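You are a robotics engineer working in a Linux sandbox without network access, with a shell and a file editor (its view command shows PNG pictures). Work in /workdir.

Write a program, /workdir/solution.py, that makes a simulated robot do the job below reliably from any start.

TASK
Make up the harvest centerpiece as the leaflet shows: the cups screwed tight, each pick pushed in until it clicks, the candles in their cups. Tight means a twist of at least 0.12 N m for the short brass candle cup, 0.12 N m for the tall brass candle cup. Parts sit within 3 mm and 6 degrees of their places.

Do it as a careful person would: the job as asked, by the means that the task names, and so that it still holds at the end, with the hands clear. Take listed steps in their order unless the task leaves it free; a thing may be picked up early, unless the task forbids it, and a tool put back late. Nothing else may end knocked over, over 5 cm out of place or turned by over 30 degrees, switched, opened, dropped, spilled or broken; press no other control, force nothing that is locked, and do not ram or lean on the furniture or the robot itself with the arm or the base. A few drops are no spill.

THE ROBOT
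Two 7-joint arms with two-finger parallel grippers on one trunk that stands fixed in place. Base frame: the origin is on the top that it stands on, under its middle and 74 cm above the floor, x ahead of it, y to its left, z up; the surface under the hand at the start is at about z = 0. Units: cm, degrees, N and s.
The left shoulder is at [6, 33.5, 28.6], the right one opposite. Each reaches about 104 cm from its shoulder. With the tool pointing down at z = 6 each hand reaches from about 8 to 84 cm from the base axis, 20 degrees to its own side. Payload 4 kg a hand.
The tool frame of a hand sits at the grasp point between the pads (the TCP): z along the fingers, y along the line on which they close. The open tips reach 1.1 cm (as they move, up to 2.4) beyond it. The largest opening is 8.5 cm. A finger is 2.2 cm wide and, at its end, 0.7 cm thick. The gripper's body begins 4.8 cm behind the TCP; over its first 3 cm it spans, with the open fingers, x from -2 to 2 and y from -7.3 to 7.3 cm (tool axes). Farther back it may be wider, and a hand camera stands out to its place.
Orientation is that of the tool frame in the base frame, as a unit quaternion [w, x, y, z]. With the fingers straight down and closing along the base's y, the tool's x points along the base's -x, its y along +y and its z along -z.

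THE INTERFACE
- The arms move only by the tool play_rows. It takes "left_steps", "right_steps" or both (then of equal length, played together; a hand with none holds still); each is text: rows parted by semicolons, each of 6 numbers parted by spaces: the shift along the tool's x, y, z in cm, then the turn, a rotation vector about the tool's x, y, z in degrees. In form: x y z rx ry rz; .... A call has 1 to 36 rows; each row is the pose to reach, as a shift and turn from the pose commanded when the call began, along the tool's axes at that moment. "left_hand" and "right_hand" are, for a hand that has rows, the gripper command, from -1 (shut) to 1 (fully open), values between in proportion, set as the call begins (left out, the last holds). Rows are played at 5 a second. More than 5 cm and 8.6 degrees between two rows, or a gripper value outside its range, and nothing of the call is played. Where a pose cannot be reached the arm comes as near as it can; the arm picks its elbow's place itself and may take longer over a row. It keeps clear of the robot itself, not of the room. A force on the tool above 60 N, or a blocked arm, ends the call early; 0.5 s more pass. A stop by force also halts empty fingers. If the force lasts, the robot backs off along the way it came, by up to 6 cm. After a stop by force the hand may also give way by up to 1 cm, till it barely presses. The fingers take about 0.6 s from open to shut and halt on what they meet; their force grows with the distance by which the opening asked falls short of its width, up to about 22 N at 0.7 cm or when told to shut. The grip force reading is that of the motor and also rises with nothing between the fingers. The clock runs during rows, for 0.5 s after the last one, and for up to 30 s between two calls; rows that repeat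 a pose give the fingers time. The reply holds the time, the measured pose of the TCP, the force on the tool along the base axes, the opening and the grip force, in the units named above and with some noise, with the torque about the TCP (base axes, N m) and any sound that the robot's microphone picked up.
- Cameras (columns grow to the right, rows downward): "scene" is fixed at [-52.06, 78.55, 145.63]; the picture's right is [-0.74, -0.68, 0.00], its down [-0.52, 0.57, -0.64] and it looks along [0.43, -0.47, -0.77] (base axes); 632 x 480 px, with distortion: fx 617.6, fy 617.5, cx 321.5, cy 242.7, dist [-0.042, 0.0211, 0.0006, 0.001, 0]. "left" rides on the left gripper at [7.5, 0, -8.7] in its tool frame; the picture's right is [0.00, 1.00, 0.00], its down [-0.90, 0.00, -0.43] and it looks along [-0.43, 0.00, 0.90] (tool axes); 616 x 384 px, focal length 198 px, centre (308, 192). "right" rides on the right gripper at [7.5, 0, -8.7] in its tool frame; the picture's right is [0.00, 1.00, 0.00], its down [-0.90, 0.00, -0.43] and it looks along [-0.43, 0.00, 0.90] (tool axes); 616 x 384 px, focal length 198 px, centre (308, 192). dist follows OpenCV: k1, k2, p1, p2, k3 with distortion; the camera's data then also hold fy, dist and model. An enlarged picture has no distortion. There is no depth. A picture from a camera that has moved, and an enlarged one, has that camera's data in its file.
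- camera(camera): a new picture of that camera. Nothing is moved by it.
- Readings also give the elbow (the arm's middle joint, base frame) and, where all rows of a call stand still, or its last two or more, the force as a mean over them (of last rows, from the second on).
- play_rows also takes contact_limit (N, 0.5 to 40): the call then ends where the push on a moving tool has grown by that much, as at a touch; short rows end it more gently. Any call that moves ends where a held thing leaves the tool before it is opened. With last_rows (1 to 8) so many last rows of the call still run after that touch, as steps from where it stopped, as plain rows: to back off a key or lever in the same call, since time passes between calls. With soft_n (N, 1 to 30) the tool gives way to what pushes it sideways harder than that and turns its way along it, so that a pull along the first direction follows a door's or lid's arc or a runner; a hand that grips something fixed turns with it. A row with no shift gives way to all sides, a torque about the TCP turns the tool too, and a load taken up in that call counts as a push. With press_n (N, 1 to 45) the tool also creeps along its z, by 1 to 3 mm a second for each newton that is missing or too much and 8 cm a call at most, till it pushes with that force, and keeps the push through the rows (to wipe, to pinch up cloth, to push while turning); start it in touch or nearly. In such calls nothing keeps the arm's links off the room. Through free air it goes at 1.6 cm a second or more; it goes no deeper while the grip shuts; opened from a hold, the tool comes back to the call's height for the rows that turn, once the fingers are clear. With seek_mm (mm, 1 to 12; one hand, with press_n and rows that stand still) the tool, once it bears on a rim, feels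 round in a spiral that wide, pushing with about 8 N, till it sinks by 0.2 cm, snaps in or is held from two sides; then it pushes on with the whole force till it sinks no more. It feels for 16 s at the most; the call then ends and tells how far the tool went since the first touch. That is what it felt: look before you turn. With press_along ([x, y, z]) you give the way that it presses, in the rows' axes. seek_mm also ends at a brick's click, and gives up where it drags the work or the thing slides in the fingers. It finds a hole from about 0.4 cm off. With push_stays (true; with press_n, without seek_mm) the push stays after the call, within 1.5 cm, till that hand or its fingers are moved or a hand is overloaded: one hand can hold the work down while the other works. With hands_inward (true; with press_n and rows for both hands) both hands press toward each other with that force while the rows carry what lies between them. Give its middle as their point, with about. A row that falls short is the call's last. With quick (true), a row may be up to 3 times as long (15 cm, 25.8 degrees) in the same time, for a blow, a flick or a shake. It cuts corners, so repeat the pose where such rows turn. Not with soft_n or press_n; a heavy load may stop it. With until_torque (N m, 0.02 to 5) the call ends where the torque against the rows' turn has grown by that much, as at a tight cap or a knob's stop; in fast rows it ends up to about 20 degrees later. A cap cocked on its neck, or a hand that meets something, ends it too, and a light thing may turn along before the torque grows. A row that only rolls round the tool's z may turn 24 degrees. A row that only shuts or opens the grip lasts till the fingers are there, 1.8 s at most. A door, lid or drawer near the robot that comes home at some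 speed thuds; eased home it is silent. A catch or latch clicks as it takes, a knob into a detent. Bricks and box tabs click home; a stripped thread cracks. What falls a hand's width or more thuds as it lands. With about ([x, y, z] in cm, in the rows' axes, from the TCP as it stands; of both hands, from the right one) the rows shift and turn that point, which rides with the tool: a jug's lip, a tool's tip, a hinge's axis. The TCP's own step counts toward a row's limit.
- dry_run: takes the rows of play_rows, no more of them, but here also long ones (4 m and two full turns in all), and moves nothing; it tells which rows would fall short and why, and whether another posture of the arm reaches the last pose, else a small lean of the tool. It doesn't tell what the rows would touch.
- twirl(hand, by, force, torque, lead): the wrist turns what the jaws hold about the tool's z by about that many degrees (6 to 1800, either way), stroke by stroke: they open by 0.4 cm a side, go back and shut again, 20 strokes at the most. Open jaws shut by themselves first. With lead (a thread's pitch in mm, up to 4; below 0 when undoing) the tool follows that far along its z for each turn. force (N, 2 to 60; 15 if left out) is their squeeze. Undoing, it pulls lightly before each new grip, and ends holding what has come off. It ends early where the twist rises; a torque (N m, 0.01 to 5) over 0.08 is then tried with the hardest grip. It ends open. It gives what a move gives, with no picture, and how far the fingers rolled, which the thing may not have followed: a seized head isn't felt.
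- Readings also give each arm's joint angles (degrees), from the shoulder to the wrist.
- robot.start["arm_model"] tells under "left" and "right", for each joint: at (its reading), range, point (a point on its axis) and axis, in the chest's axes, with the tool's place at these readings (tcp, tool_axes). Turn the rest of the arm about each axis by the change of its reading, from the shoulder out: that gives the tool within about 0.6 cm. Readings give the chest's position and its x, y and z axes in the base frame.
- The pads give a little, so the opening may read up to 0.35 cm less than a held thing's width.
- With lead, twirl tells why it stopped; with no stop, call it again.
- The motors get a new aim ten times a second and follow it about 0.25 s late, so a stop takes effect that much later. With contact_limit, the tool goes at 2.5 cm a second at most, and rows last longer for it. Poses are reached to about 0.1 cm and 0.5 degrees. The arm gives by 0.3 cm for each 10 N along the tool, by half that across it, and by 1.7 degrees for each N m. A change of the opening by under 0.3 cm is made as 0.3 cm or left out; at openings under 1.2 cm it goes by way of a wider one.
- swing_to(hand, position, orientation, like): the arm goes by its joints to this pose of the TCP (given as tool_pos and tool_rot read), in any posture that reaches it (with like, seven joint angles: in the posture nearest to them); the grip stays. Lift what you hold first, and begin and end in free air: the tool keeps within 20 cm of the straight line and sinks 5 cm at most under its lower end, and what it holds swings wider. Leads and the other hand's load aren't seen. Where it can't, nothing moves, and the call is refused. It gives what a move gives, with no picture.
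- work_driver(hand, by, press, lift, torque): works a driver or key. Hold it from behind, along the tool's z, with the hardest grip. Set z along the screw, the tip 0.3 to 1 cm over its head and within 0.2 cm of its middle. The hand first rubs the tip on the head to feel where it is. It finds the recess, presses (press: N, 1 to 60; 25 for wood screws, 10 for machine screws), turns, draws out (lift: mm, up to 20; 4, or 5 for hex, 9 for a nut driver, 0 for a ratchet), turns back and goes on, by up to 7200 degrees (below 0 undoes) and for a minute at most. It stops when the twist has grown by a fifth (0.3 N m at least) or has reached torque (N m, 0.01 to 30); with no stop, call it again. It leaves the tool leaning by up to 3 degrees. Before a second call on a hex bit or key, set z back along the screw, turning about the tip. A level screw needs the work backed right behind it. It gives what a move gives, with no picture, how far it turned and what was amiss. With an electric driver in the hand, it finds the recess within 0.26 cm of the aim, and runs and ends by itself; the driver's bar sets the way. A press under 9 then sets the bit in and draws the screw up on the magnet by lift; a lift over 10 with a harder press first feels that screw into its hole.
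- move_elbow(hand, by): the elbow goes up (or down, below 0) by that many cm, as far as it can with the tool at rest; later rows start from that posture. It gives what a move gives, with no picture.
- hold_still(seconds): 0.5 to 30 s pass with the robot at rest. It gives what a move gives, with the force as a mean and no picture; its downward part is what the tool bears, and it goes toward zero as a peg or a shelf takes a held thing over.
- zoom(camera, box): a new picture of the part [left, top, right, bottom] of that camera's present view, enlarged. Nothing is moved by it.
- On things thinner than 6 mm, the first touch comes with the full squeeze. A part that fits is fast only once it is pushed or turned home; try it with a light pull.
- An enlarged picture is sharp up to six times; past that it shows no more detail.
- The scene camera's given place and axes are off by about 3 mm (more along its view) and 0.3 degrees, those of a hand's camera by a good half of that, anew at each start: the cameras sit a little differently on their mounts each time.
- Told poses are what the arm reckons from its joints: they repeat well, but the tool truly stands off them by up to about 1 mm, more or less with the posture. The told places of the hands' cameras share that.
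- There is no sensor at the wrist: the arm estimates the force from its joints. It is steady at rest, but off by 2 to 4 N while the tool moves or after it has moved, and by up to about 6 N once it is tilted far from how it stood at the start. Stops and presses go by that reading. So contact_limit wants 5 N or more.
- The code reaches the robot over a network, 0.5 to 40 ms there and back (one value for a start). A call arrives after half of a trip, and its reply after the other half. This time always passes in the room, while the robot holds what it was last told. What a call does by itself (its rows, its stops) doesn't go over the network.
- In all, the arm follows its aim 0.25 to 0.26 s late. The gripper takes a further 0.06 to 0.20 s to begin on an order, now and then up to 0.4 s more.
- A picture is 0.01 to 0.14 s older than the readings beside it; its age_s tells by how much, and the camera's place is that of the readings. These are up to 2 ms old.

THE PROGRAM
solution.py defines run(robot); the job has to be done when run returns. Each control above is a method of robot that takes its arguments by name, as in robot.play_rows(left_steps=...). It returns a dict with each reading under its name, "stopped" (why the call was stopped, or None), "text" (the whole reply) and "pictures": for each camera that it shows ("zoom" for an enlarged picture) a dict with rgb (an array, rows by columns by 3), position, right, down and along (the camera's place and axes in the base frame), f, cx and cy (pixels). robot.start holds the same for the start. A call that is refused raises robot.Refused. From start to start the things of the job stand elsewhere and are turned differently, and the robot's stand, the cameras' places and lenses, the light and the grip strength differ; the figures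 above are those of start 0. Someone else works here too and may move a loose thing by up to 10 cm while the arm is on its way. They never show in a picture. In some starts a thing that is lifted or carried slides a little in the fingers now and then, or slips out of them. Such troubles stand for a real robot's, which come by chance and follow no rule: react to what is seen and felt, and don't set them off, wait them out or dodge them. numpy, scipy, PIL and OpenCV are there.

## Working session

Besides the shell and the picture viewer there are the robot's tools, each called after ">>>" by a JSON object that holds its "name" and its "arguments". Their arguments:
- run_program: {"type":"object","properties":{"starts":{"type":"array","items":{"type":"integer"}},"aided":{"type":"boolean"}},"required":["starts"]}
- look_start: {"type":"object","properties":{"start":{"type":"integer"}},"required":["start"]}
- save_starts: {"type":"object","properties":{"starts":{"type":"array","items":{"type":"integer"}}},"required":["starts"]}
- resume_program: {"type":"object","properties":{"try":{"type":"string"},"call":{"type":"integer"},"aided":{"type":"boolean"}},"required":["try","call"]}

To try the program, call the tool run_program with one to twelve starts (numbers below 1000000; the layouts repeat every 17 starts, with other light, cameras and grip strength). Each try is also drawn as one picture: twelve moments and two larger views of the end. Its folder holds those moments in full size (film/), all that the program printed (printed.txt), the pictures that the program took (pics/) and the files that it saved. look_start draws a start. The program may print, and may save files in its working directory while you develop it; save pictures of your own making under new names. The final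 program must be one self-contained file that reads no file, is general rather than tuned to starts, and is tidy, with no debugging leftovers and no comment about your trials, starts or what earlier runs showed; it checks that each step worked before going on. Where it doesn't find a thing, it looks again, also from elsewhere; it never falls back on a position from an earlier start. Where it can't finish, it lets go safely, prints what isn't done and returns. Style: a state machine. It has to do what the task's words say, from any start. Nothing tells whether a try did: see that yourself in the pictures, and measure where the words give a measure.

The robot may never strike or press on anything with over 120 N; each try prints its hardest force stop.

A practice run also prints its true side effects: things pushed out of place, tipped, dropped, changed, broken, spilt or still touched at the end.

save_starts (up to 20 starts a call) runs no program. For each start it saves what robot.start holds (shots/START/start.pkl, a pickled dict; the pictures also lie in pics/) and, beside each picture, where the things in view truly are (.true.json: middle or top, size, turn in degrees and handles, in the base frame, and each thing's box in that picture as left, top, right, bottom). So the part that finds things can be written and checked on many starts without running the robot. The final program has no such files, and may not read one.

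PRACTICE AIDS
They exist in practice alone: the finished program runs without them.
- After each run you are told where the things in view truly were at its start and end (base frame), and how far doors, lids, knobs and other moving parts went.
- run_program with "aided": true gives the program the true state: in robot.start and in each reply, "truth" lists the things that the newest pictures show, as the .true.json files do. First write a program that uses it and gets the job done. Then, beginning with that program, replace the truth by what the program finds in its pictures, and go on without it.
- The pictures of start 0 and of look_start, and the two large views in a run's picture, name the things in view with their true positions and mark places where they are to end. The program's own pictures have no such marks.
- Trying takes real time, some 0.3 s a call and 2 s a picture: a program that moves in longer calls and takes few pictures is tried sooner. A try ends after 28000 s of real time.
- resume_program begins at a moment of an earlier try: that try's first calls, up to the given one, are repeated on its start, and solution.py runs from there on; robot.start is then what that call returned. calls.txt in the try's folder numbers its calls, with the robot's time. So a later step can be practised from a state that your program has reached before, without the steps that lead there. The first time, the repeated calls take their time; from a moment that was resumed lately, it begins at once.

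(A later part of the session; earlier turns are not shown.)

```bash
cd /workdir; cat src/10_head.py src/30_arm.py src/40_things.py
```

```text
"""Assemble the harvest centerpiece: screw on the cups, click in the picks, set in the candles.

Units are cm, degrees, N and s.  Places are in the robot's base frame unless a name says otherwise.
"""
from collections import Counter
from contextlib import contextmanager, suppress
from dataclasses import dataclass, field
from enum import Enum, auto
from itertools import product

import cv2
import numpy as np
from scipy import ndimage
from scipy.optimize import least_squares
from scipy.spatial.transform import Rotation

UP = np.array([0.0, 0.0, 1.0])
TOOL_DOWN = np.diag([-1.0, 1.0, -1.0])


def unit(v):
    v = np.asarray(v, float)
    return v / np.linalg.norm(v, axis=-1, keepdims=True)


def spin(axis, degrees):
    """Rotation matrices about a unit axis, for one angle or an array of angles."""
    a = np.radians(np.asarray(degrees, float))[..., None, None]
    k = np.array([[0, -axis[2], axis[1]], [axis[2], 0, -axis[0]], [-axis[1], axis[0], 0]])
    return np.eye(3) + np.sin(a) * k + (1 - np.cos(a)) * (k @ k)


def attitude(heading, lean=0.0):
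    """Tool axes with the camera facing along `heading` and the fingers leaning that way by `lean`."""
    return spin(UP, heading) @ spin([0, -1, 0], lean) @ TOOL_DOWN


def angle_between(a, b):
    return float(np.degrees(np.arccos(np.clip(unit(a) @ unit(b), -1, 1))))


def upright_frame(axis):
    """The smallest rotation that takes UP to the axis."""
    hinge = np.cross(UP, axis)
    return spin(unit(hinge) if np.linalg.norm(hinge) > 1e-9 else [1, 0, 0], angle_between(UP, axis))


def plane(xs, ys, z=0.0):
    """A level grid of points, indexed by x and then y."""
    x, y = np.meshgrid(xs, ys, indexing="ij")
    return np.stack([x, y, np.full_like(x, z, dtype=float)], axis=-1)


class Trouble(Exception):
    """A step did not work; the state machine decides what to do about it."""


class Refusal(Trouble):
    """The robot refused a call and did not move."""

# ---------------------------------------------------------------- moving an arm

CLIMB = 7


class Router:
    """Finds a way for an arm's joints round all obstacles, by growing a tree from each end."""
    MARGIN = 2.5
    WEIGHTS = np.array([2, 2, 1, 2, 1, 1, 0.5])
    dice = np.random.default_rng(0)

    def __init__(self, arm, goal, space):
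        self.arm, self.space, self.ends = arm, space, np.array([arm.joints, goal])
        self.end_gaps = arm.gaps(self.ends, space) - 0.15

    def clear(self, starts, stops):
        """Which straight legs keep their distance; near the ends they may be as close as the ends are."""
        starts, stops = np.broadcast_arrays(np.atleast_2d(starts), np.atleast_2d(stops))
        ok = np.ones(len(starts), bool)
        for spacing in (12, 1.0):
            if ok.any():
                count = int(np.abs((stops - starts)[ok] * self.WEIGHTS / 2).max() / spacing) + 3
                q = np.linspace(starts[ok], stops[ok], count, axis=1)
                away = np.abs(q[:, :, None] - self.ends)[..., :6].max(axis=-1)
                need = np.minimum((self.end_gaps + 0.06 * away).min(axis=-1), self.MARGIN)
                ok[ok] = (self.arm.gaps(q.reshape(-1, 7), self.space).reshape(need.shape) >= need).all(axis=1)
        return ok

    def nearest(self, nodes, postures):
        return np.argmin(np.linalg.norm((postures[:, None] - nodes) * self.WEIGHTS, axis=2), axis=1)

    def grow(self, tree, spread):
        """Add branches of random lengths to a tree, a list of paths from its root, and return them."""
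        tips, limits = np.array([path[-1] for path in tree]), self.arm.chain.limits
        aims = self.ends[0] + self.dice.random((48, 1)) * (self.ends[1] - self.ends[0])
        aims += spread * self.dice.normal(size=(48, 7)) * [1, 0.8, 0, 1, 0.5, 1, 1.5]
        aims = np.clip(aims, limits[:, 0] + 7, limits[:, 1] - 3)
        stems = self.nearest(tips, aims)
        way = aims - tips[stems]
        aims = tips[stems] + way * np.minimum(1, self.dice.uniform(3, 25, (48, 1)) / np.abs(way).max(axis=1)[:, None])
        branches = [tree[k] + [aim] for k, aim, ok in zip(stems, aims, self.clear(tips[stems], aims)) if ok]
        tree += branches
        return branches

    def shortened(self, path):
        stops, k = [], 0
        while k < len(path) - 1:
            k += 1 + max(np.flatnonzero(self.clear(path[k], path[k + 1:])), default=0)
            stops.append(path[k])
        return stops

    def find(self):
        """The postures to pass, the goal last; each leg is a straight line of the joints."""
        if self.clear(*self.ends)[0]:
            return [self.ends[1]]
        trees = [[[self.ends[0]]], [[self.ends[1]]]]
        for turn in range(70):
            branches, other = self.grow(trees[turn % 2], 12 + turn / 2), trees[1 - turn % 2]
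            if branches:
                tips, far = np.array([path[-1] for path in branches]), np.array([path[-1] for path in other])
                mates = self.nearest(far, tips)
                paths = [np.array(path + other[k][::-1])[::-1 if turn % 2 else 1]
                         for path, k, ok in zip(branches, mates, self.clear(tips, far[mates])) if ok]
                if paths:
                    return self.shortened(min(paths, key=lambda p: np.abs(np.diff(p, axis=0) * self.WEIGHTS).sum()))
        raise Trouble(f"no clear way for the {self.arm.side} arm")


class Arm:
    """One arm with its gripper: readings, short straight moves and planned swings."""

    def __init__(self, robot, side, readings):
        self.robot, self.side, self.readings = robot, side, readings
        self.chain = Chain(robot.start["arm_model"][side], np.array(robot.start["chest position"], float))
        self.other, self.load, self.clicked = None, (), False

    @classmethod
    def pair(cls, robot):
        readings = dict(robot.start)
        left, right = cls(robot, "left", readings), cls(robot, "right", readings)
        left.other, right.other = right, left
        return left, right

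    def read(self, name):
        return np.array(self.readings[f"{self.side}_{name}"], float)

    @property
    def place(self):
        return self.read("tool_pos")

    @property
    def axes(self):
        return Rotation.from_quat(np.roll(self.read("tool_rot"), -1)).as_matrix()

    @property
    def joints(self):
        return self.read("joint angles")

    @property
    def opening(self):
        return float(self.read("width"))

    def call(self, control, **arguments):
        try:
            reply = getattr(self.robot, control)(**arguments)
        except self.robot.Refused as refusal:
            raise Refusal(f"{control} of the {self.side} arm was refused: {refusal}") from None
        self.readings.update({k: v for k, v in reply.items() if k.startswith(("left_", "right_"))})
        self.clicked |= any(line.startswith("heard") and ("snap" in line or "click" in line)
                            for line in reply["text"].splitlines())
        return reply

    def rows(self, place, axes, step, rest):
        """The straight way to a pose as rows for play_rows, with `rest` rows that stand still."""
        shift = self.axes.T @ (place - self.place)
        turn = Rotation.from_matrix(self.axes.T @ axes).as_rotvec(degrees=True)
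        count = int(np.clip(np.ceil(max(np.linalg.norm(shift) / step, np.linalg.norm(turn) / 5)), 1, 36 - rest))
        shares = list(np.arange(1, count + 1) / count) + [1.0] * rest
        return "; ".join(" ".join(f"{v:.3f}" for v in s * np.r_[shift, turn]) for s in shares)

    def move(self, place=None, axes=None, step=2.0, rest=1, opening=None, **options):
        place = self.place if place is None else np.asarray(place, float)
        axes = self.axes if axes is None else axes
        options[f"{self.side}_steps"] = self.rows(place, axes, step, rest)
        if opening is not None:
            options[f"{self.side}_hand"] = float(np.clip(opening / 4.26 - 1, -1, 1))
        return self.call("play_rows", **options)

    def go(self, place, axes=None, within=0.3, step=2.0, **options):
        """Move through free air and make sure that the pose was reached."""
        axes = self.axes if axes is None else axes
        for _ in range(3):
            reply = self.move(place, axes, step, **options)
            if reply["stopped"]:
                raise Trouble(reply["stopped"])
            if np.linalg.norm(self.place - place) <= within:
                return
        if np.linalg.norm(self.place - place) > 0.3:
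            raise Trouble(f"the {self.side} arm falls short of {np.round(place, 1)}")

    def fingers(self, opening):
        return self.move(opening=opening, rest=4)

    def gaps(self, q, space):
        return clearances(self.chain, q, space, self.opening, self.load).min(axis=1)

    def headroom(self, place, axes, space):
        """How far the tool can go straight up from a pose near the table, at most CLIMB."""
        heights = np.arange(CLIMB + 1 if place[2] < 25 else 1)
        q, room = self.chain.inverse(place + np.outer(heights, UP), np.tile(axes, (len(heights), 1, 1)))
        gaps = self.gaps(q, space)
        return np.cumprod(((room > 1.5) & (gaps > min(gaps[0] - 0.1, 1.5)))[1:]).sum()

    def swing(self, goal, space):
        """Rise clear of the table, then go to a posture by the joints, round everything in the space."""
        climb = self.headroom(self.place, self.axes, space)
        if climb:
            self.go(self.place + climb * UP, within=0.5)
        for stop in Router(self, np.asarray(goal, float), space).find():
            self.leg(stop)

    def reach(self, place, axes, space):
        """Go to a pose near the table, the last of the way straight down."""
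        above = place + self.headroom(place, axes, space) * UP
        self.swing(self.chain.inverse(above, axes)[0][0], space)
        self.go(place, axes, step=1.5, contact_limit=15)

    def leg(self, goal):
        """A straight line of the joints, in halves where the robot won't take it at one stroke."""
        start, reply = self.joints, None
        length = np.abs(goal - start).max()
        if length < 0.5:
            return
        way, tools = self.chain.forward(np.linspace(start, goal, 20))[:2]
        if rod_distance(way, way[0], way[-1]).max() < 10 and way[[0, -1], 2].min() - way[:, 2].min() < 3:
            with suppress(Refusal):
                reply = self.call("swing_to", hand=self.side, position=way[-1].tolist(), like=goal.tolist(),
                                  orientation=np.roll(Rotation.from_matrix(tools[-1]).as_quat(), 1).tolist())
        if reply is None and length < 6:
            reply = self.move(way[-1], tools[-1], step=1)
        if reply is None:
            self.leg((start + goal) / 2)
            self.leg(goal)
        elif reply["stopped"]:
            raise Trouble(reply["stopped"])


# ---------------------------------------------------------------- the things of the job

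@dataclass(frozen=True)
class Kind:
    """A kind of part.  All are round about an axis that runs from the foot to the top."""
    name: str
    family: str
    colour: str
    outline: tuple      # (height above the foot, radius)
    grip: float         # height above the foot at which the fingers take it
    width: float        # opening that the fingers read there

    @property
    def height(self):
        return self.outline[-1][0]

    @property
    def radius(self):
        return max(r for _, r in self.outline)

    @property
    def profile(self):
        """Heights and radii along the outline, from the axis back to the axis, in short steps."""
        corners = np.array([(0, 0), *self.outline, (self.height, 0)], float)
        steps = [np.linspace(a, b, int(np.linalg.norm(b - a) / 0.3) + 1, endpoint=False)
                 for a, b in zip(corners, corners[1:])]
        return np.vstack(steps + [corners[-1]]).T

    @property
    def body(self):
        """The heights between which it has its colour."""
        return 3.6 if self.family == "pick" else 0, self.height - (0.9 if self.outline is PUMPKIN else 0)

    @property
    def rings(self):
        """Circles that show as edges although they are not on the outline."""
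        rings = {"cup": ((self.height, 1.5), (self.height - 0.2, 1.1)), "eyelet": ((self.height, 0.35),)}
        return rings.get(self.family, ())

    @property
    def tilts(self):
        """The angles from upright at which it can come to rest after a fall."""
        return {PUMPKIN: (66, 128), PEONY: (68, 88, 178)}.get(self.outline, (90,))

    def radius_at(self, height):
        return np.interp(height, *np.transpose(self.outline))


STEM = ((0, 0.05), (0.36, 0.28), (2.4, 0.28))
PUMPKIN = STEM + ((3.1, 0.6), (3.7, 1.55), (4.15, 2.0), (5.1, 2.2), (5.9, 2.12), (6.67, 1.42), (6.8, 0.35), (7.7, 0.2))
PEONY = STEM + ((3.1, 0.6), (4.0, 1.2), (4.4, 1.8), (5.4, 2.22), (6.25, 1.92), (6.8, 1.2), (7.2, 0.6))
TAPER = ((0, 0.92), (0.2, 1.0), (2.5, 1.05), (13.6, 0.88), (14.8, 0.32))
SHORT_CUP = Kind("short cup", "cup", "gold",
                 ((0, 1.5), (0.25, 1.5), (0.65, 0.82), (1.4, 0.72), (1.8, 1.37), (3.9, 1.41), (4.2, 1.5)), 3.5, 2.88)
TALL_CUP = Kind("tall cup", "cup", "gold",
                ((0, 1.5), (0.25, 1.5), (0.65, 0.82), (2.1, 0.66), (2.8, 1.1), (3.5, 0.7), (4.2, 1.37), (6.3, 1.41),
                 (6.6, 1.5)), 5.9, 2.88)
LEAF = Kind("leaf pick", "pick", "green",
            STEM + ((2.45, 0.7), (3.3, 0.85), (4.4, 1.2), (6.2, 1.55), (8, 1.25), (9.6, 0.3)), 5.9, 3.45)
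YELLOW_PUMPKIN = Kind("yellow pumpkin", "pick", "gold", PUMPKIN, 5.8, 4.11)
ORANGE_PUMPKIN = Kind("orange pumpkin", "pick", "orange", PUMPKIN, 5.8, 4.11)
PURPLE_PEONY = Kind("purple peony", "pick", "purple", PEONY, 5.9, 4.2)
PINK_PEONY = Kind("pink peony", "pick", "red", PEONY, 5.9, 4.2)
RED_CANDLE = Kind("red candle", "candle", "red", TAPER, 11.0, 1.8)
CREAM_CANDLE = Kind("cream candle", "candle", "cream", TAPER, 11.0, 1.8)
EYELET = Kind("eyelet", "eyelet", "gold", ((0, 0.78), (0.03, 0.78)), 0, 0)


@dataclass(frozen=True)
class Seat:
    """A place on the board: u runs along it to the right, v across it to the back."""
    stage: int          # number of the leaflet's picture
    kind: Kind
    u: float
    v: float
    mouth: float        # height of the stud's top, the eyelet or the cup's rim
    floor: float        # height of the part's foot when it is home


BOARD_TOP = 3.0
PITCH, THREAD_ANGLE = 1.25, 1080        # mm a turn, and degrees from the first touch till a cup is down
PLAY = {"cup": 0.38, "pick": 0.7, "candle": 0.0}
SEATS = (Seat(2, SHORT_CUP, -12, 2.2, 3.8, 3.0), Seat(2, SHORT_CUP, 12, 2.2, 3.8, 3.0),
         Seat(3, TALL_CUP, 0, 2.2, 3.8, 3.0),
         Seat(4, LEAF, -6, 2.7, 3.1, 0.6), Seat(4, LEAF, 6, 2.7, 3.1, 0.6),
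         Seat(5, YELLOW_PUMPKIN, 4.7, -2.8, 3.1, 0.6), Seat(5, ORANGE_PUMPKIN, -14, -2.8, 3.1, 0.6),
         Seat(6, PINK_PEONY, -4.7, -2.8, 3.1, 0.6), Seat(6, PURPLE_PEONY, 14, -2.8, 3.1, 0.6),
         Seat(7, CREAM_CANDLE, -12, 2.2, 7.2, 5.0), Seat(7, RED_CANDLE, 0, 2.2, 9.6, 7.4),
         Seat(7, CREAM_CANDLE, 12, 2.2, 7.2, 5.0))


@dataclass(eq=False)
class Part:
    kind: Kind
    foot: np.ndarray
    axis: np.ndarray = field(default_factory=UP.copy)

    def at(self, height):
        return self.foot + np.multiply.outer(height, self.axis)

    @property
    def middle(self):
        return self.at(np.mean(self.kind.body))

    @property
    def upright(self):
        return self.axis[2] > 0.9

    @property
    def headlong(self):
        return self.kind.family == "pick" and self.axis[2] < -0.3

    @property
    def colour(self):
        """What its body shows; that of a pick on its head is partly hidden by the collar."""
        return f"{self.kind.colour} or green" if self.headlong else self.kind.colour

    @property
    def zones(self):
        """From which height to which the outline has which colour, and how far it strays from the true one."""
        if self.kind.family == "pick":
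            return (0, 2.8, "green", 0), (self.kind.body[0], 99, self.colour, 0.12)
        return ((0, 99, self.colour, 0),)

    def settled(self):
        """The fallen part, turned to a tilt at which it rests freely if one is near."""
        miss = min(np.subtract(self.kind.tilts, angle_between(self.axis, UP)), key=abs)
        turn = spin(unit(np.cross(UP, self.axis)), miss if abs(miss) < 7 else 0)
        return Part(self.kind, self.middle + turn @ (self.foot - self.middle), turn @ self.axis)

    def balls(self):
        heights = np.arange(0.6, self.kind.height, 0.9)
        radii = np.minimum(self.kind.radius_at(heights), np.minimum(heights, self.kind.height - heights) + 0.6)
        return np.column_stack([self.at(heights), radii])

    def space(self):
        r = self.kind.radius
        return Space(rods=[(self.at(r), self.at(self.kind.height - (0.5 if self.kind.family == "cup" else 1) * r), r)])

    def screen(self):
        """What it hides, drawn closer than its space."""
        return Space(rods=[(ball[:3], ball[:3], ball[3] + 0.15) for ball in self.balls()])


@dataclass
class Hold:
    """Where a part lies in the tool frame."""
    kind: Kind
    foot: np.ndarray
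    axis: np.ndarray

    @classmethod
    def of(cls, part, place, axes):
        return cls(part.kind, axes.T @ (part.foot - place), axes.T @ part.axis)

    @property
    def lean(self):
        return np.degrees(np.arctan2(-self.axis[0], -self.axis[2]))

    def part(self, place, axes):
        return Part(self.kind, place + axes @ self.foot, axes @ self.axis)

    def centred(self):
        """The hold once the fingers have closed: midway between them and along their pads."""
        grip = self.foot + self.kind.grip * self.axis
        axis = unit(self.axis * [1, 0, 1])
        return Hold(self.kind, grip * [1, 0, 1] - self.kind.grip * axis, axis)

    def standing(self, foot, axes):
        """Tool poses near the given axes, which differ only in heading, that stand the part upright on `foot`."""
        first = np.reshape(axes, (-1, 3, 3))[0]
        axes = axes @ first.T @ upright_frame(first @ self.axis).T @ first
        return foot - axes @ self.foot, axes


@dataclass
class Berth:
    """Where a part's foot is to stand."""
    foot: np.ndarray
    mouth: float            # height of the rim that the foot passes on its way there
    play: float = 0.0       # how much higher it stops till it is turned or pushed home
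    threaded: bool = False

    def holds(self, part):
        return part.upright and np.linalg.norm((part.foot - self.foot)[:2]) < 0.8


@dataclass(eq=False)
class Block:
    """A box that stands on the table: the board or a holder."""
    size: tuple
    pose: np.ndarray    # x, y and turn

    @property
    def axes(self):
        return spin(UP, self.pose[2])

    def point(self, local):
        return np.asarray(local, float) @ self.axes.T + [*self.pose[:2], 0]

    def space(self):
        half = np.array(self.size) / 2
        return Space(boxes=[(self.point([0, 0, half[2]]), self.axes, half)])

    def screen(self):
        return self.space()


class Leaflet(Block):
    """The leaflet's stand: a tent whose front leans back."""

    def space(self):
        half = np.array(self.size) / 2
        slope = np.hypot(15.3, self.size[2]) / 2
        front = self.axes @ spin([1, 0, 0], 60)
        return Space(boxes=[(self.point([0, -2, half[2]]), front, np.array([half[0], slope, 0.7])),
                            (self.point([0, 7.5, half[2]]), self.axes, np.array([half[0], 2.2, half[2]]))])


BOARD_SIZE, LEAFLET_SIZE = (35, 11.6, BOARD_TOP), (45, 19.3, 26.5)
# For each family, its holder's size and where the feet stand in it.
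HOLDERS = {"pick": ((12.4, 19.6, 2.8), [(u, v, 0.4) for u in (-3.4, 3.4) for v in (-6.8, 0, 6.8)]),
           "candle": ((17, 5.6, 2.6), [(u, 0, 0) for u in (-5.6, 0, 5.6)])}
FRONT_LIMIT, RIGHT_LIMIT = 65.0, -44.0


class Scene:
    """What is known of the table."""

    def __init__(self):
        self.board, self.holders, self.leaflet = None, {}, None
        self.loose, self.seated, self.vacated, self.refuted = [], [], [], []

    def berth(self, seat):
        family = seat.kind.family
        return Berth(self.board.point([seat.u, seat.v, seat.floor]), seat.mouth, PLAY[family], family == "cup")

    def placed(self, seat):
        return Part(seat.kind, self.berth(seat).foot)

    def slots(self, family):
        holder = self.holders.get(family)
        return [Berth(foot, holder.size[2]) for foot in holder.point(HOLDERS[family][1])] if holder else []

    def free_slots(self, family):
        """The slots out of which a part was taken, at the places measured for those parts."""
        free = []
        for slot in self.slots(family):
            feet = [foot for foot in self.vacated if np.linalg.norm(foot - slot.foot) < 1.5]
            if feet and all(np.linalg.norm(part.foot - slot.foot) > 2 for part in self.loose):
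                free.append(Berth(feet[-1], slot.mouth))
        return free

    def take(self, part):
        self.loose.remove(part)
        if part.upright:
            self.vacated.append(part.foot)

    def doubts(self, part):
        """How often such a part was sought in vain at this place."""
        return sum(other.kind is part.kind and np.linalg.norm(other.middle - part.middle) < 2.5
                   for other in self.refuted)

    def has_room_for(self, part):
        return self.screens().distance(part.at(np.linspace(*part.kind.body, 7)[2:])).min() > 0.2

    def things(self, without=None):
        """Everything on the table, but for one loose part or the part in one seat."""
        things = [self.board, self.leaflet, *self.holders.values(), *self.loose]
        things += [self.placed(seat) for seat in self.seated if seat is not without]
        return [thing for thing in things if thing is not None and thing is not without]

    def screens(self, without=None):
        return sum((thing.screen() for thing in self.things(without)), Space())

    def space(self, without=None):
        """The things, inside bounds that keep the arms off the partitions round the table."""
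        right = min([RIGHT_LIMIT] + [part.foot[1] - 15 for part in self.loose if part.upright])
        space = POST + Space(bounds=[(UP, 0), ((-1, 0, 0), -FRONT_LIMIT), ((0, 1, 0), right)])
        if self.board is None:
            unseen = Block((50, 200, LEAFLET_SIZE[2]), np.array([FRONT_LIMIT - 20, 0, 0]))
            return space + unseen.space() + Space(bounds=[(UP, CREAM_CANDLE.height)])
        return sum((thing.space() for thing in self.things(without)), space)
```

```bash
cd /workdir; cat src/80_job.py
```

```text
# ---------------------------------------------------------------- the state machine

class State(Enum):
    SURVEY = auto()
    CHOOSE = auto()
    NUDGE = auto()
    APPROACH = auto()
    GRASP = auto()
    LIFT = auto()
    CARRY = auto()
    AIM = auto()
    ENTER = auto()
    SCREW = auto()
    UNSCREW = auto()
    CLICK = auto()
    PUSH = auto()
    STAND = auto()
    CHECK = auto()
    RECOVER = auto()
    LET_GO = auto()
    FINISH = auto()


# Places, headings and leans from which the hand cameras together see the whole table.
LOOKOUTS = {"left": (((24, 50, 35), 170, 0), ((36, 26, 38), -170, -30), ((26, 20, 35), -120, 0)),
            "right": (((24, 2, 35), 150, 0), ((38, -7, 38), -170, -30), ((28, -23, 35), -150, 0))}
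TWIST = 0.22            # N m, safely over the 0.12 that counts as tight
TAPS, CATCH = 25, 0.22  # how often to tap for a hole, and how near to it a tap has to come
TRIES_IN_TURN, TRIES_PER_SEAT, TRIES_PER_HOLD, TRIES_IN_ALL = 7, 12, 5, 36


class Job:
    """Each state is a method that does one step, checks it and names the next state."""

    def __init__(self, robot):
        self.arms = Arm.pair(robot)
        self.scene = Scene()
        self.planner = Planner(self.arms, self.scene)
        self.sight = Sight(self.arms, self.scene)
        self.plan, self.hold, self.put = Plan(), None, None
        self.troubles, self.fumbles, self.failed = Counter(), 0, None
        self.surveyed = self.doubtful = False

    def run(self):
        state = State.SURVEY
        while state is not None:
            try:
                state = getattr(self, state.name.lower())()
            except Trouble as trouble:
                self.note(trouble)
                self.failed, state = state, State.RECOVER

    # ------------------------------------------------------------ shared by the states

    @property
    def arm(self):
        return self.plan.arm

    @property
    def berth(self):
        return self.plan.rest or self.scene.berth(self.plan.seat)

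    @property
    def held(self):
        return self.hold.part(self.arm.place, self.arm.axes)

    def note(self, trouble):
        print(trouble)
        self.troubles[self.plan.seat] += 1
        self.fumbles += 1
        self.doubtful = True

    def space(self, arm):
        return self.scene.space() + body(arm.other.chain, arm.other.joints)

    def park(self, arm):
        goal = np.append(PARKED[:6], np.clip(arm.joints[6], -120, 120))
        if np.abs(goal - arm.joints).max() > 3:
            arm.swing(goal, self.space(arm))

    def reach(self, stance):
        """Bring the hand to the top of a stance's way down."""
        if np.isinf(stance.cost):
            raise Trouble(f"no arm has room to go on with the {self.plan.seat.kind.name}")
        self.park(self.arm.other)
        self.arm.reach(stance.top, stance.axes, self.space(self.arm))

    def take_hold(self, hold):
        self.hold, self.arm.clicked = hold, False
        self.arm.load = [tuple(ball) for ball in Part(hold.kind, hold.foot, hold.axis).balls()] if hold else ()

    def gripping(self, kind):
        return 0.6 * kind.width < self.arm.opening < kind.width + 0.6

    def check_grip(self):
        if not self.gripping(self.hold.kind):
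            raise Trouble(f"the {self.hold.kind.name} has left the fingers")

    def measure_hold(self):
        self.check_grip()
        self.take_hold(self.sight.held(self.arm, self.hold, self.doubtful))

    def press(self, force, **options):
        return self.arm.move(rest=6, press_n=force, press_along=list(self.arm.axes.T @ -UP), **options)

    def entered(self):
        berth = self.berth
        return self.held.foot[2] < (berth.mouth + berth.foot[2] + berth.play) / 2

    def tap(self, aim):
        """Lower the held part toward a place of the hand, and press lightly if it stops on the way."""
        arm, berth, axes = self.arm, self.berth, self.put.axes
        arm.go(aim + (berth.mouth + 0.6 - berth.foot[2]) * UP, axes, within=0.06, step=0.6, contact_limit=10)
        arm.move(aim + (berth.play - 0.15) * UP, axes, step=0.3, contact_limit=7)
        if not self.entered():
            self.press(9)
        self.check_grip()

    def release(self):
        """Open the fingers, note where the part stays and draw the hand up."""
        arm, plan = self.arm, self.plan
        arm.fingers(self.hold.kind.width + LET_GO_BY)
        if plan.rest:
            self.scene.loose.append(Part(self.hold.kind, plan.rest.foot))
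        else:
            self.scene.seated.append(plan.seat)
        self.take_hold(None)
        arm.go(arm.place + self.put.rise * UP, within=0.5, step=1)

    def fastening(self):
        if self.plan.rest:
            return State.STAND
        return {"cup": State.SCREW, "pick": State.CLICK, "candle": State.STAND}[self.hold.kind.family]

    def open_seats(self):
        """The seats of the earliest leaflet picture that is not yet done; a stubborn one waits for its family."""
        def turn(seat):
            return list(PLAY).index(seat.kind.family), self.troubles[seat] >= TRIES_IN_TURN, seat.stage

        cups = [seat.u for seat in self.scene.seated if seat.kind.family == "cup"]
        empty = [seat for seat in SEATS if seat not in self.scene.seated and self.troubles[seat] < TRIES_PER_SEAT
                 and (seat.kind.family != "candle" or seat.u in cups)]
        return [seat for seat in empty if turn(seat) == min(map(turn, empty))]

    def lookouts(self, arm):
        """Postures for a survey; after repeated troubles they are shifted and turned, each time differently."""
        again = max(self.troubles[self.plan.seat] - 1, 0)
        shift, turn = spin(UP, 137 * again) @ [6, 0, 0], 35 * (-1) ** again
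        for place, heading, lean in LOOKOUTS[arm.side]:
            shares = np.array([1, 0.5, 0]) * (again > 0)
            q, room = arm.chain.inverse(place + np.outer(shares, shift), attitude(heading + shares * turn, lean))
            yield from q[(room > 3) & (arm.gaps(q, self.space(arm)) > 0.5)][:1]

    def calibrate(self, arm):
        """Roll the camera round over the board to learn how it sits on the hand."""
        self.park(arm.other)
        spots = self.scene.board.point([(u, v, 21) for u in (0, -4, 4, 8) for v in (0, 4)])
        postures = [arm.chain.inverse(spot, attitude(0))[0][0] for spot in spots]
        rolls = [np.array([np.append(q[:6], roll) for roll in (-100, 0, 100)]) for q in postures]
        rolls = max(rolls, key=lambda q: min(arm.gaps(q, self.space(arm)).min(), 3, (143 - q[0, 3]) / 2))
        views = []
        for posture in sorted(rolls, key=lambda q: -q[6] * arm.joints[6]):
            arm.swing(posture, self.space(arm))
            views.append(self.sight.board_view(arm))
        self.sight.calibrate(arm, views)

    # ------------------------------------------------------------ the states

    def survey(self):
        """Look over the whole table with both hand cameras."""
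        views = []
        for arm in self.arms if self.scene.board is None else ():
            arm.go(np.append(arm.place[:2], max(arm.place[2], 34)), within=2, step=4)
        for arm in self.arms:
            self.park(arm.other)
            for posture in self.lookouts(arm):
                arm.swing(posture, self.space(arm))
                if not arm.load and arm.opening < 8:
                    arm.fingers(8.5)
                views += self.sight.overview(arm)
        self.sight.read_table(views, [self.hold.kind] if self.hold else [])
        for arm in self.arms[::-1]:
            if not self.sight.calibrated(arm):
                self.calibrate(arm)
        self.surveyed = True
        return State.CARRY if self.hold else State.CHOOSE

    def choose(self):
        seats = self.open_seats()
        if not seats:
            self.plan = Plan()
            return State.FINISH if self.surveyed else State.SURVEY
        self.plan, self.surveyed = self.planner.choose(seats), False
        if np.isinf(self.plan.cost):
            raise Trouble(f"no {self.plan.seat.kind.name} is seen within reach")
        return State.APPROACH if self.plan.shove is None else State.NUDGE

    def nudge(self):
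        """Push a part that the fingers don't get round into the open, and look for it anew."""
        arm, start, shove = self.arm, self.plan.take, self.plan.shove
        arm.fingers(0)
        self.reach(start)
        arm.go(start.place, start.axes, step=0.5, contact_limit=8)
        arm.move(start.place + shove, start.axes, step=0.6, contact_limit=8)
        arm.move(arm.place - 0.5 * unit(shove))
        self.note(f"the {self.plan.part.kind.name} had to be pushed into the open")
        return State.SURVEY

    def approach(self):
        """Hover over the part and measure where it is now."""
        part, take = self.plan.part, self.plan.take
        self.arm.fingers(take.opening)
        self.reach(take)
        before = Part(part.kind, part.foot, part.axis)
        self.sight.locate(self.arm, part)
        if np.abs(part.balls() - before.balls()).max() > 1.0:
            self.note(f"the {part.kind.name} is not quite where it seemed to be")
            return State.CHOOSE
        carried_along(take, before, part)
        return State.GRASP

    def grasp(self):
        arm, part, take = self.arm, self.plan.part, self.plan.take
        arm.go(take.top, take.axes, within=0.15)
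        touched = arm.move(take.place, take.axes, step=0.5, contact_limit=12)["stopped"]
        if np.linalg.norm(arm.place - take.place) > 0.6:
            raise Trouble(f"the fingers do not get down to the {part.kind.name}")
        arm.go(arm.place + 0.3 * UP if touched else take.place, take.axes, within=0.1)
        arm.fingers(0)
        if not self.gripping(part.kind):
            self.scene.refuted.append(part)
            raise Trouble(f"the fingers did not close on the {part.kind.name}")
        self.scene.take(part)
        self.take_hold(Hold.of(part, arm.place, arm.axes).centred())
        half_in = self.berth.holds(part)
        self.put, self.fumbles, self.doubtful = take, 0, half_in or not part.upright
        return self.fastening() if half_in and self.berth.play else State.LIFT

    def lift(self):
        self.arm.go(self.arm.place + self.put.rise * UP, within=0.5, step=1)
        self.check_grip()
        return State.CARRY

    def carry(self):
        """Take the part to its berth; if it won't go there as it is held, to a rest or back to the table."""
        self.measure_hold()
        self.put = self.planner.placing(self.arm, self.hold, self.berth)
        if np.isinf(self.put.cost) or self.fumbles == TRIES_PER_HOLD - 2:
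            self.note(f"the {self.hold.kind.name} needs a new grip")
            rests = self.planner.rests(self.hold.kind, self.arm.place)
            self.plan.rest, self.put = self.planner.resting(self.arm, self.hold, rests)
            if np.isinf(self.put.cost):
                return State.LET_GO
        self.reach(self.put)
        return State.AIM

    def aim(self):
        """Measure the held part and its seat, and line them up."""
        arm, put = self.arm, self.put
        self.measure_hold()
        if not self.plan.rest:
            self.sight.measure_board(arm, self.plan.seat, self.hold)
        place, axes = self.hold.standing(self.berth.foot, arm.axes)
        if np.linalg.norm((place - put.place)[:2]) > 2:
            raise Trouble(f"the {self.hold.kind.name} has turned in the fingers")
        put.place, put.axes = place, axes
        return State.ENTER

    def enter(self):
        """Lower the part through the mouth; where it stops on the rim, tap round for the hole."""
        arm, berth, put, kind = self.arm, self.berth, self.put, self.hold.kind
        aims = put.place + plane(*[np.linspace(-1.2, 1.2, 49)] * 2).reshape(-1, 3)
        # The fingers centre a part along the line on which they close, so it is likelier to be off across it.
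        spread = [0.6, 0.2, 0.6] if self.doubtful else [0.25, 0.2, 0.25]
        chance = (1 + (((aims - put.place) @ put.axes / spread) ** 2).sum(axis=1)) ** -1.5
        stops = []
        for _ in range(TAPS):
            self.tap(aims[np.argmax(chance)])
            if self.entered():
                break
            stops.append(arm.place[2])
            if kind.family == "pick" and stops[-1] < stops[0] - 0.25:
                self.note(f"the {kind.name} keels over in the fingers")
                return State.LET_GO
            if self.sight.sag(arm, self.hold) > 0.7:
                raise Trouble(f"the {kind.name} has slid in the fingers")
            chance *= 1 - 0.95 * np.exp(-(np.linalg.norm((aims - arm.place)[:, :2], axis=1) / CATCH) ** 4)
            arm.move(arm.place + 0.7 * UP)
        else:
            raise Trouble(f"the {kind.name} does not go in")
        off_axis = np.linalg.norm((arm.place - berth.foot)[:2]) > 0.2 or angle_between(arm.axes[:, 2], -UP) > 2
        if berth.threaded and (off_axis or arm.place[2] > self.held.at(kind.grip + 0.8)[2]):
            # The hand has to hold the cup well and on its own axis, so the cup is left on its stud and taken anew.
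            self.plan.rest = Berth(berth.foot + berth.play * UP, berth.mouth)
        return self.fastening()

    def screw(self):
        """Turn the cup down its stud till the twist rises, then try the twist once more."""
        arm, kind, rolled = self.arm, self.hold.kind, 0.0
        self.press(5)
        while rolled < 1.7 * THREAD_ANGLE:
            reply = arm.call("twirl", hand=arm.side, by=1300, force=20, torque=TWIST, lead=PITCH)
            turn = abs(reply["fingers rolled"])
            rolled += turn
            if arm.opening < 1:
                raise Trouble(f"the {kind.name} has come off its stud")
            if turn < 45:
                if rolled < 0.85 * THREAD_ANGLE or "twist" not in (reply["stopped"] or ""):
                    break
                self.release()
                return State.CHECK
        raise Trouble(f"the {kind.name} is not tight after {rolled:.0f} degrees")

    def unscrew(self):
        """Turn a cup that would not come tight off its stud again."""
        arm, kind = self.arm, self.hold.kind
        for _ in range(3):
            arm.call("twirl", hand=arm.side, by=-1300, force=30, lead=-PITCH)
            if self.gripping(kind):
                return State.LIFT
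        raise Trouble(f"the {kind.name} does not come off its stud")

    def click(self):
        """Push the pick in, harder and harder, till it is heard to click or slides in the fingers."""
        arm = self.arm
        for force in (10, 14, 18, 21):
            if not arm.clicked and self.held.foot[2] > self.berth.foot[2] - 0.6:
                self.press(force)
        clicked = arm.clicked
        self.press(8)
        self.release()
        return State.CHECK if clicked else State.PUSH

    def push(self):
        """Press a stiff pick home from above with shut fingers."""
        self.sight.confirm(self.arm, self.plan.seat, home=False)
        plan = self.planner.pushing(self.plan.seat)
        self.plan, stance = plan, plan.take
        self.reach(stance)
        self.arm.fingers(0)
        self.arm.move(stance.place, stance.axes, step=0.3, contact_limit=7)
        for force in (20, 28, 36, 45):
            if not self.arm.clicked and self.arm.place[2] > stance.place[2] - 1.2:
                self.press(force)
        self.arm.go(stance.top, stance.axes, within=0.5, step=1)
        self.arm.fingers(6)
        return State.CHECK

    def stand(self):
        self.press(6)
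        if not -0.9 < self.held.foot[2] - self.berth.foot[2] < 0.55:
            raise Trouble(f"the {self.hold.kind.name} does not come to stand")
        self.release()
        return State.CHECK

    def check(self):
        """Look at the part that was just let go."""
        if self.plan.rest:
            self.sight.locate(self.arm, self.scene.loose[-1])
        else:
            self.sight.confirm(self.arm, self.plan.seat)
        return State.CHOOSE

    def recover(self):
        """Get clear after a trouble.  What is still in the fingers stays there."""
        arm, seat = self.arm, self.plan.seat
        worn_out = sum(self.troubles.values()) > TRIES_IN_ALL or self.troubles[None] > 3
        if self.failed is State.SCREW and arm.opening > 1 and not worn_out:
            return State.UNSCREW
        if self.hold and not self.gripping(self.hold.kind):
            self.take_hold(None)
        if self.failed in (State.PUSH, State.CHECK) and seat in self.scene.seated and not self.plan.rest:
            self.scene.seated.remove(seat)
        if arm and arm.place[2] < 25:
            with suppress(Trouble):
                if self.failed is State.GRASP:
                    arm.fingers(self.plan.take.opening)
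                arm.move(arm.place + 5 * UP, step=1)
        if self.hold and (worn_out or self.fumbles >= TRIES_PER_HOLD):
            return State.LET_GO
        if worn_out:
            return State.FINISH
        return State.CARRY if self.hold and self.failed in (State.ENTER, State.STAND) else State.SURVEY

    def let_go(self):
        """Lower a part that can't be placed onto a free spot of the table, and leave it there."""
        arm, hold = self.arm, self.hold
        with suppress(Trouble):
            self.reach(self.planner.putting_down(arm, hold))
        self.take_hold(None)
        for _ in range(4):
            if arm.move(arm.place - 20 * UP, step=0.6, contact_limit=8)["stopped"]:
                break
        arm.fingers(hold.kind.width + OPEN_BY)
        raise Trouble(f"the {hold.kind.name} was put down on the table")

    def finish(self):
        for arm in self.arms:
            with suppress(Trouble):
                self.park(arm)
        missing = [seat.kind.name for seat in SEATS if seat not in self.scene.seated]
        print("not done: " + ", ".join(missing) if missing else "the centerpiece is done")


def run(robot):
    Job(robot).run()
```

```bash
cd /workdir; cat src/54_survey.py src/56_sight.py; cat dev/meddle.py
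```

```text
# ---------------------------------------------------------------- finding everything on the table

class Survey:
    """Reads the scene from views that were taken high over the table from several places."""

    def __init__(self, views, scene):
        self.views, self.scene = views, scene
        self.close = [view for view in views if view.f > 1.5 * view.eye.f]
        if scene.leaflet is None:
            scene.leaflet = find_leaflet([view for view in views if view not in self.close])
        self.seen = np.array([view.sees(plane(TABLE_XS, TABLE_YS, 2.8), scene.leaflet.screen()) for view in views])
        self.count = self.seen.sum(axis=0)

    def map(self, colour, height):
        """How much of the colour the views show at that height over each point of the table."""
        shares = [view.share(colour) for view in self.views]
        return blend(self.views, shares, plane(TABLE_XS, TABLE_YS, height), self.seen)

    def find_blocks(self):
        scene = self.scene
        grey, wood = self.map("grey", 2.8), self.map("wood", 2.8)
        coloured, grey = (1 - grey) * (self.count > 0), np.where(self.count > 0, grey, 0.5)
        board, score = find_block(coloured - 0.7 * wood, grey, BOARD_SIZE)
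        if score < 0.4:
            raise Trouble("the board is not seen")
        if scene.board is not None:
            board.pose[2] += 180 * np.round((scene.board.pose[2] - board.pose[2]) / 180)
        if scene.board is None or (np.abs(board.pose - scene.board.pose) > [1.2, 1.2, 3]).any():
            scene.board = board
        free = board.space().distance(plane(TABLE_XS, TABLE_YS)) > 0
        for family, (size, _) in HOLDERS.items():
            holder, score = find_block((wood + coloured) / 2 * free, grey, size)
            if score > 0.35:
                scene.holders[family] = holder
                free &= holder.space().distance(plane(TABLE_XS, TABLE_YS)) > 0

    def shows(self, part):
        """How much of its colour the views show near a part, and the part shifted to where that is most."""
        shifts = plane(*[np.arange(-1.6, 1.7, 0.4)] * 2).reshape(-1, 3)
        scores = filling(self.views, part, shifts[:, None, None])
        weights = np.exp(30 * (scores - scores.max()))
        return scores.max(), Part(part.kind, part.foot + weights @ shifts / weights.sum())

    def blobs(self, colour, level, size):
        """The likeliest places for something of that colour and size that rests at that level."""
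        space, points = self.scene.space(), plane(TABLE_XS, TABLE_YS, level + size[2])
        share = self.map(colour, level + size[2]) * self.count / (self.count + 1)
        share *= (space.distance(points) > 0) & (space.distance(points - size[2] * UP) < 2.5)
        for _ in range(5):
            block, score = find_block(share, 1 - share, size)
            if score < 0.25:
                return
            share *= block.space().distance(points * [1, 1, 0]) > 1
            yield block

    def slotted(self, kind):
        """Guesses at where parts of a kind stand in their holder, each with how well it fits."""
        return [self.shows(Part(kind, slot.foot)) for slot in self.scene.slots(kind.family)]

    def standing(self, kind):
        """Guesses at where parts of a kind stand: in their holder, half in a seat or on the table."""
        scene = self.scene
        yield from self.slotted(kind)
        if self.views[0].eye.calibrated:
            for berth in [scene.berth(seat) for seat in SEATS if seat.kind is kind and seat not in scene.seated]:
                score, part = self.shows(Part(kind, berth.foot + berth.play * UP))
                yield score * berth.holds(part), part
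        if kind.family == "cup":
            for blob in self.blobs(kind.colour, 0, (3, 3, 2.5)):
                yield self.fitted(Part(kind, blob.point([0, 0, 0])), (0.7, 0.7, 0, 0, 0, 0))

    def lying(self, kind):
        """Guesses at where parts of a kind lie, on the table or on a block."""
        low, high = kind.body
        for level, tilt in product((0, BOARD_TOP), kind.tilts):
            fallen = Part(kind, np.zeros(3), spin([0, 1, 0], tilt) @ UP)
            turns = np.arange(0, 340, 180 if kind.family == "candle" else 45 / fallen.axis[0])
            for blob in self.blobs(fallen.colour, level, (high - low, 2 * kind.radius, kind.radius)):
                middle, axes = blob.point([0, 0, level + kind.radius]), spin(UP, blob.pose[2] + turns) @ fallen.axis
                parts = [Part(kind, middle - axis * (low + high) / 2, axis) for axis in axes]
                part = max((self.fitted(part, (0.7, 0.7, 0.3, 8, 8, 12)) for part in parts), key=lambda f: f[0])[1]
                yield self.fitted(part, (0.4, 0.4, 0.3, 4, 4, 5))

    def fitted(self, part, spread):
        hiding = self.scene.screens()
        part = fit_part(self.views, part, hiding, spread, 0.5, 0.15)
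        return match(part_edges(self.views, part, hiding), 0.15).sum(), part

    def find_parts(self, in_hand):
        """Check the candles, then find the parts that are neither seated nor in a hand, the surest first."""
        scene = self.scene
        scene.seated = [seat for seat in scene.seated
                        if seat.kind.family != "candle" or self.shows(scene.placed(seat))[0] > 0.3]
        scene.loose = []
        missing = Counter(seat.kind for seat in SEATS if seat not in scene.seated) - Counter(in_hand)
        for guesses, least in ((self.standing, 0.63), (self.lying, 0.63), (self.slotted, 0.4)):
            rated = [(score - 0.1 * scene.doubts(part), part) for kind in +missing for score, part in guesses(kind)]
            for score, part in sorted(rated, key=lambda guess: -guess[0]):
                if score > least and missing[part.kind] > 0 and scene.has_room_for(part):
                    scene.loose.append(part)
                    missing[part.kind] -= 1


# ---------------------------------------------------------------- looking, for each step of the job

class Sight:
    """Takes pictures with the hand cameras and keeps the scene up to date with them."""

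    def __init__(self, arms, scene):
        self.scene = scene
        self.eyes = {arm: Eye(arm) for arm in arms}

    def overview(self, arm):
        eye = self.eyes[arm]
        views = [eye.picture(), eye.zoom(eye.size * [0.5, 0.4], 0.5)]
        load = [(arm.place + arm.axes @ ball[:3], ball[3] + 0.4) for ball in arm.load]
        for view in views:
            view.blockers += Space(rods=[(centre, centre, radius) for centre, radius in load])
        return views

    def read_table(self, views, in_hand):
        for eye in self.eyes.values():
            if eye.grey is None:
                eye.balance([view for view in views if view.eye is eye])
        survey = Survey(views, self.scene)
        survey.find_blocks()
        survey.find_parts(in_hand)

    def calibrated(self, arm):
        return self.eyes[arm].calibrated

    def board_view(self, arm):
        return self.eyes[arm].look_at(self.scene.board.point(EYELETS), 3)

    def calibrate(self, arm, views):
        self.scene.board = turn_board(views, self.scene.board)
        calibrate_eye(self.eyes[arm], views, self.scene.board)

    def view_of(self, arm, part, margin):
        return self.eyes[arm].look_at(part.at([0.5, part.kind.height - 0.5]), margin)

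    def locate(self, arm, part):
        """Measure from close by where a loose part is."""
        views, hiding = [self.view_of(arm, part, 3.5)], self.scene.screens(part)
        spread = (0.6, 0.6, 0, 0, 0, 0) if part.upright else (0.5, 0.5, 0.2, 3, 3, 6)
        found = fit_part(views, part, hiding, spread, 0.25)
        if match(part_edges(views, found, hiding))[1] < 0.2:
            self.scene.refuted.append(part)
            raise Trouble(f"the {part.kind.name} is no longer where it was")
        found = found if part.upright else found.settled()
        part.foot, part.axis = found.foot, found.axis

    def sag(self, arm, hold):
        part = hold.part(arm.place, arm.axes)
        return fit_sag([self.view_of(arm, part, 3)], part, self.scene.screens())

    def held(self, arm, hold, doubtful):
        """Measure how far a part has slid in the fingers, and in case of doubt also how it has tilted."""
        part = hold.part(arm.place, arm.axes)
        views, hiding = [self.view_of(arm, part, 2.5)], self.scene.screens()
        part.foot = part.foot - fit_sag(views, part, hiding) * UP
        across = unit(np.cross(arm.axes[:, 1], part.axis))
        axes = np.column_stack([across, np.cross(part.axis, across), part.axis])
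        found = fit_part(views, part, hiding, (0.2 * doubtful, 0, 0.2, 0, 2 * doubtful, 0), 0.15, axes=axes)
        if filling(views, found) < 0.3:
            raise Trouble(f"the {hold.kind.name} is not seen in the fingers")
        return Hold.of(found, arm.place, arm.axes)

    def measure_board(self, arm, seat, hold):
        """Settle the board on its empty eyelets and its cups round a seat."""
        scene, board = self.scene, self.scene.board
        mouth = board.point([seat.u, seat.v, seat.mouth])
        views = [self.eyes[arm].look_at(mouth, 7)]
        in_hand = hold.part(arm.place, arm.axes).screen()

        def marks():
            edges = []
            for other in SEATS:
                if other.kind.family == "cup" and other in scene.seated:
                    edges += part_edges(views, scene.placed(other), scene.screens(other) + in_hand)
                elif other.kind.family == "pick" and other not in scene.seated:
                    eyelet = Part(EYELET, board.point([other.u, other.v, BOARD_TOP]))
                    edges += part_edges(views, eyelet, scene.screens() + in_hand)
            return edges

        before = board.pose
        shift, turn = settle(marks(), mouth, np.eye(3), (0.3, 0.3, 0, 0, 0, 1), 0.15, 0.03)
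        middle = mouth + shift + turn @ (board.point([0, 0, 0]) - mouth)
        board.pose = np.array([*middle[:2], before[2] + Rotation.from_matrix(turn).as_rotvec(degrees=True)[2]])
        if match(marks(), 0.05)[0] < 0.3:
            board.pose = before
            raise Trouble("the board is no longer where it was")

    def confirm(self, arm, seat, home=True):
        """Make sure that a part stands in its seat; with `home`, that it is upright and all the way down."""
        part = self.scene.placed(seat)
        views, hiding = [self.view_of(arm, part, 3)], self.scene.screens(seat)
        found = fit_part(views, part, hiding, (0.06, 0.06, 0.3, 1, 1, 0), 0.15)
        if match(part_edges(views, found, hiding))[1] < 0.2:
            raise Trouble(f"the {seat.kind.name} is not seen in its seat")
        if home and not (-0.55 < found.foot[2] - seat.floor < 0.35 and angle_between(found.axis, UP) < 6):
            raise Trouble(f"the {seat.kind.name} does not sit right")

# DEV: deliberate troubles.  PLANS: start -> list of (what, kind name, nth time, argument)
import os,re
def meddle(spy,job):
    m=re.search(r'start(\d+)',os.getcwd()); key=int(m.group(1)) if m else None
    todo=[list(p) for p in PLANS.get(key,[])]; spy.log('MEDDLE plan',key,os.getcwd(),todo)
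    def due(what):
        k=job.plan.seat.kind.name if job.plan.seat else ''
        for p in todo:
            if p[0]==what and p[1] in k and p[2]>0:
                p[2]-=1
                if p[2]==0: spy.log('MEDDLE',p); return p[3]
    def drop():
        arm=job.arm; arm.move(opening=job.hold.kind.width+1.2,rest=5); arm.move(opening=0,rest=6); raise Trouble('MEDDLE: the thing left the tool')
    def before(name,fn):
        plain=getattr(job,name)
        def state(): return fn() or plain()
        setattr(job,name,state)
    def carry():
        if due('droplift') is not None: drop()
        share=due('dropcarry')
        if share is not None:
            arm=job.arm; put=job.planner.placing(arm,job.hold,job.berth); job.park(arm.other)
            q=arm.chain.inverse(put.top+6*UP,put.axes)[0][0]; arm.go(arm.place+arm.headroom(arm.place,arm.axes,job.space(arm))*UP,within=1)
            arm.swing(arm.joints+share*(q-arm.joints),job.space(arm)); drop()
    before('carry',carry)
    def aim():
        if due('dropaim') is not None: drop()
        d=due('board')
        if d is not None: job.scene.board.pose=job.scene.board.pose+d
    before('aim',aim)
    def enter():
        d=due('offset')
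        if d is not None:
            across=unit(np.cross(job.put.axes[:,1],UP)); d=d[0]*across+d[1]*np.cross(UP,across); job.put.place=job.put.place+d
            job.hold.foot=job.hold.foot-job.put.axes.T@d
        if due('letgo') is not None: job.fumbles=9; raise Trouble('MEDDLE: will not go in')
        if due('regrip') is not None: job.fumbles=2; raise Trouble('MEDDLE: will not go in')
    before('enter',enter)
    def grasp():
        d=due('graspoff')
        if d is not None: job.plan.take.place=job.plan.take.place+job.plan.take.axes@[d,0,0]
        d=due('graspblind')
        if d is not None:
            v=job.plan.take.axes@[d,0,0]; job.plan.take.place=job.plan.take.place+v; job.plan.part.foot=job.plan.part.foot+v
    before('grasp',grasp)
    def click():
        if due('noclick') is not None: job.press(4); job.release(); return State.PUSH
        if due('halfin') is not None: job.press(4); job.release(); return State.CHECK
    before('click',click)
    def screw():
        by=due('unscrew')
        if by is not None:
            job.press(5); job.arm.call('twirl',hand=job.arm.side,by=by,force=20,torque=TWIST,lead=PITCH); raise Trouble('MEDDLE: not tight')
    before('screw',screw)
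    globals()['TRIES_IN_ALL']=200
    pl=job.planner; plain_choose=pl.choose
    def choose(seats):
        fallen=[(p,s) for s in seats for p in job.scene.loose if p.kind is s.kind and not p.upright]; plan=None
        if fallen:
            job.plan=Plan(seat=fallen[0][1])
            if due('forcenudge') is not None: plan=pl.nudging(*fallen[0])
            elif due('forcelay') is not None: plan=pl.retrieving(*fallen[0])
        if plan is None or np.isinf(plan.cost): plan=plain_choose(seats)
        if fallen and plan.take is not None: spy.log('PLAN',plan.part.kind.name,plan.arm.side,'cost %.1f'%plan.cost,'z',plan.take.axes[:,2].round(2),'y',plan.take.axes[:,1].round(2),'open',plan.take.opening,'rest',plan.rest is not None,'shove',plan.shove)
        return plan
    pl.choose=choose
BOARDS=[[22.5, -1.6], [23.7, 19.1], [21.3, 20.1], [15.6, 9.3], [23.0, 19.6], [18.6, 23.2], [20.1, 19.1], [22.6, 22.2], [23.9, 14.9], [23.2, 18.3], [16.5, -0.7], [22.0, 23.4], [24.0, 21.6], [21.6, 22.2], [24.2, 20.6], [22.8, 18.6], [24.4, 19.8]]
```

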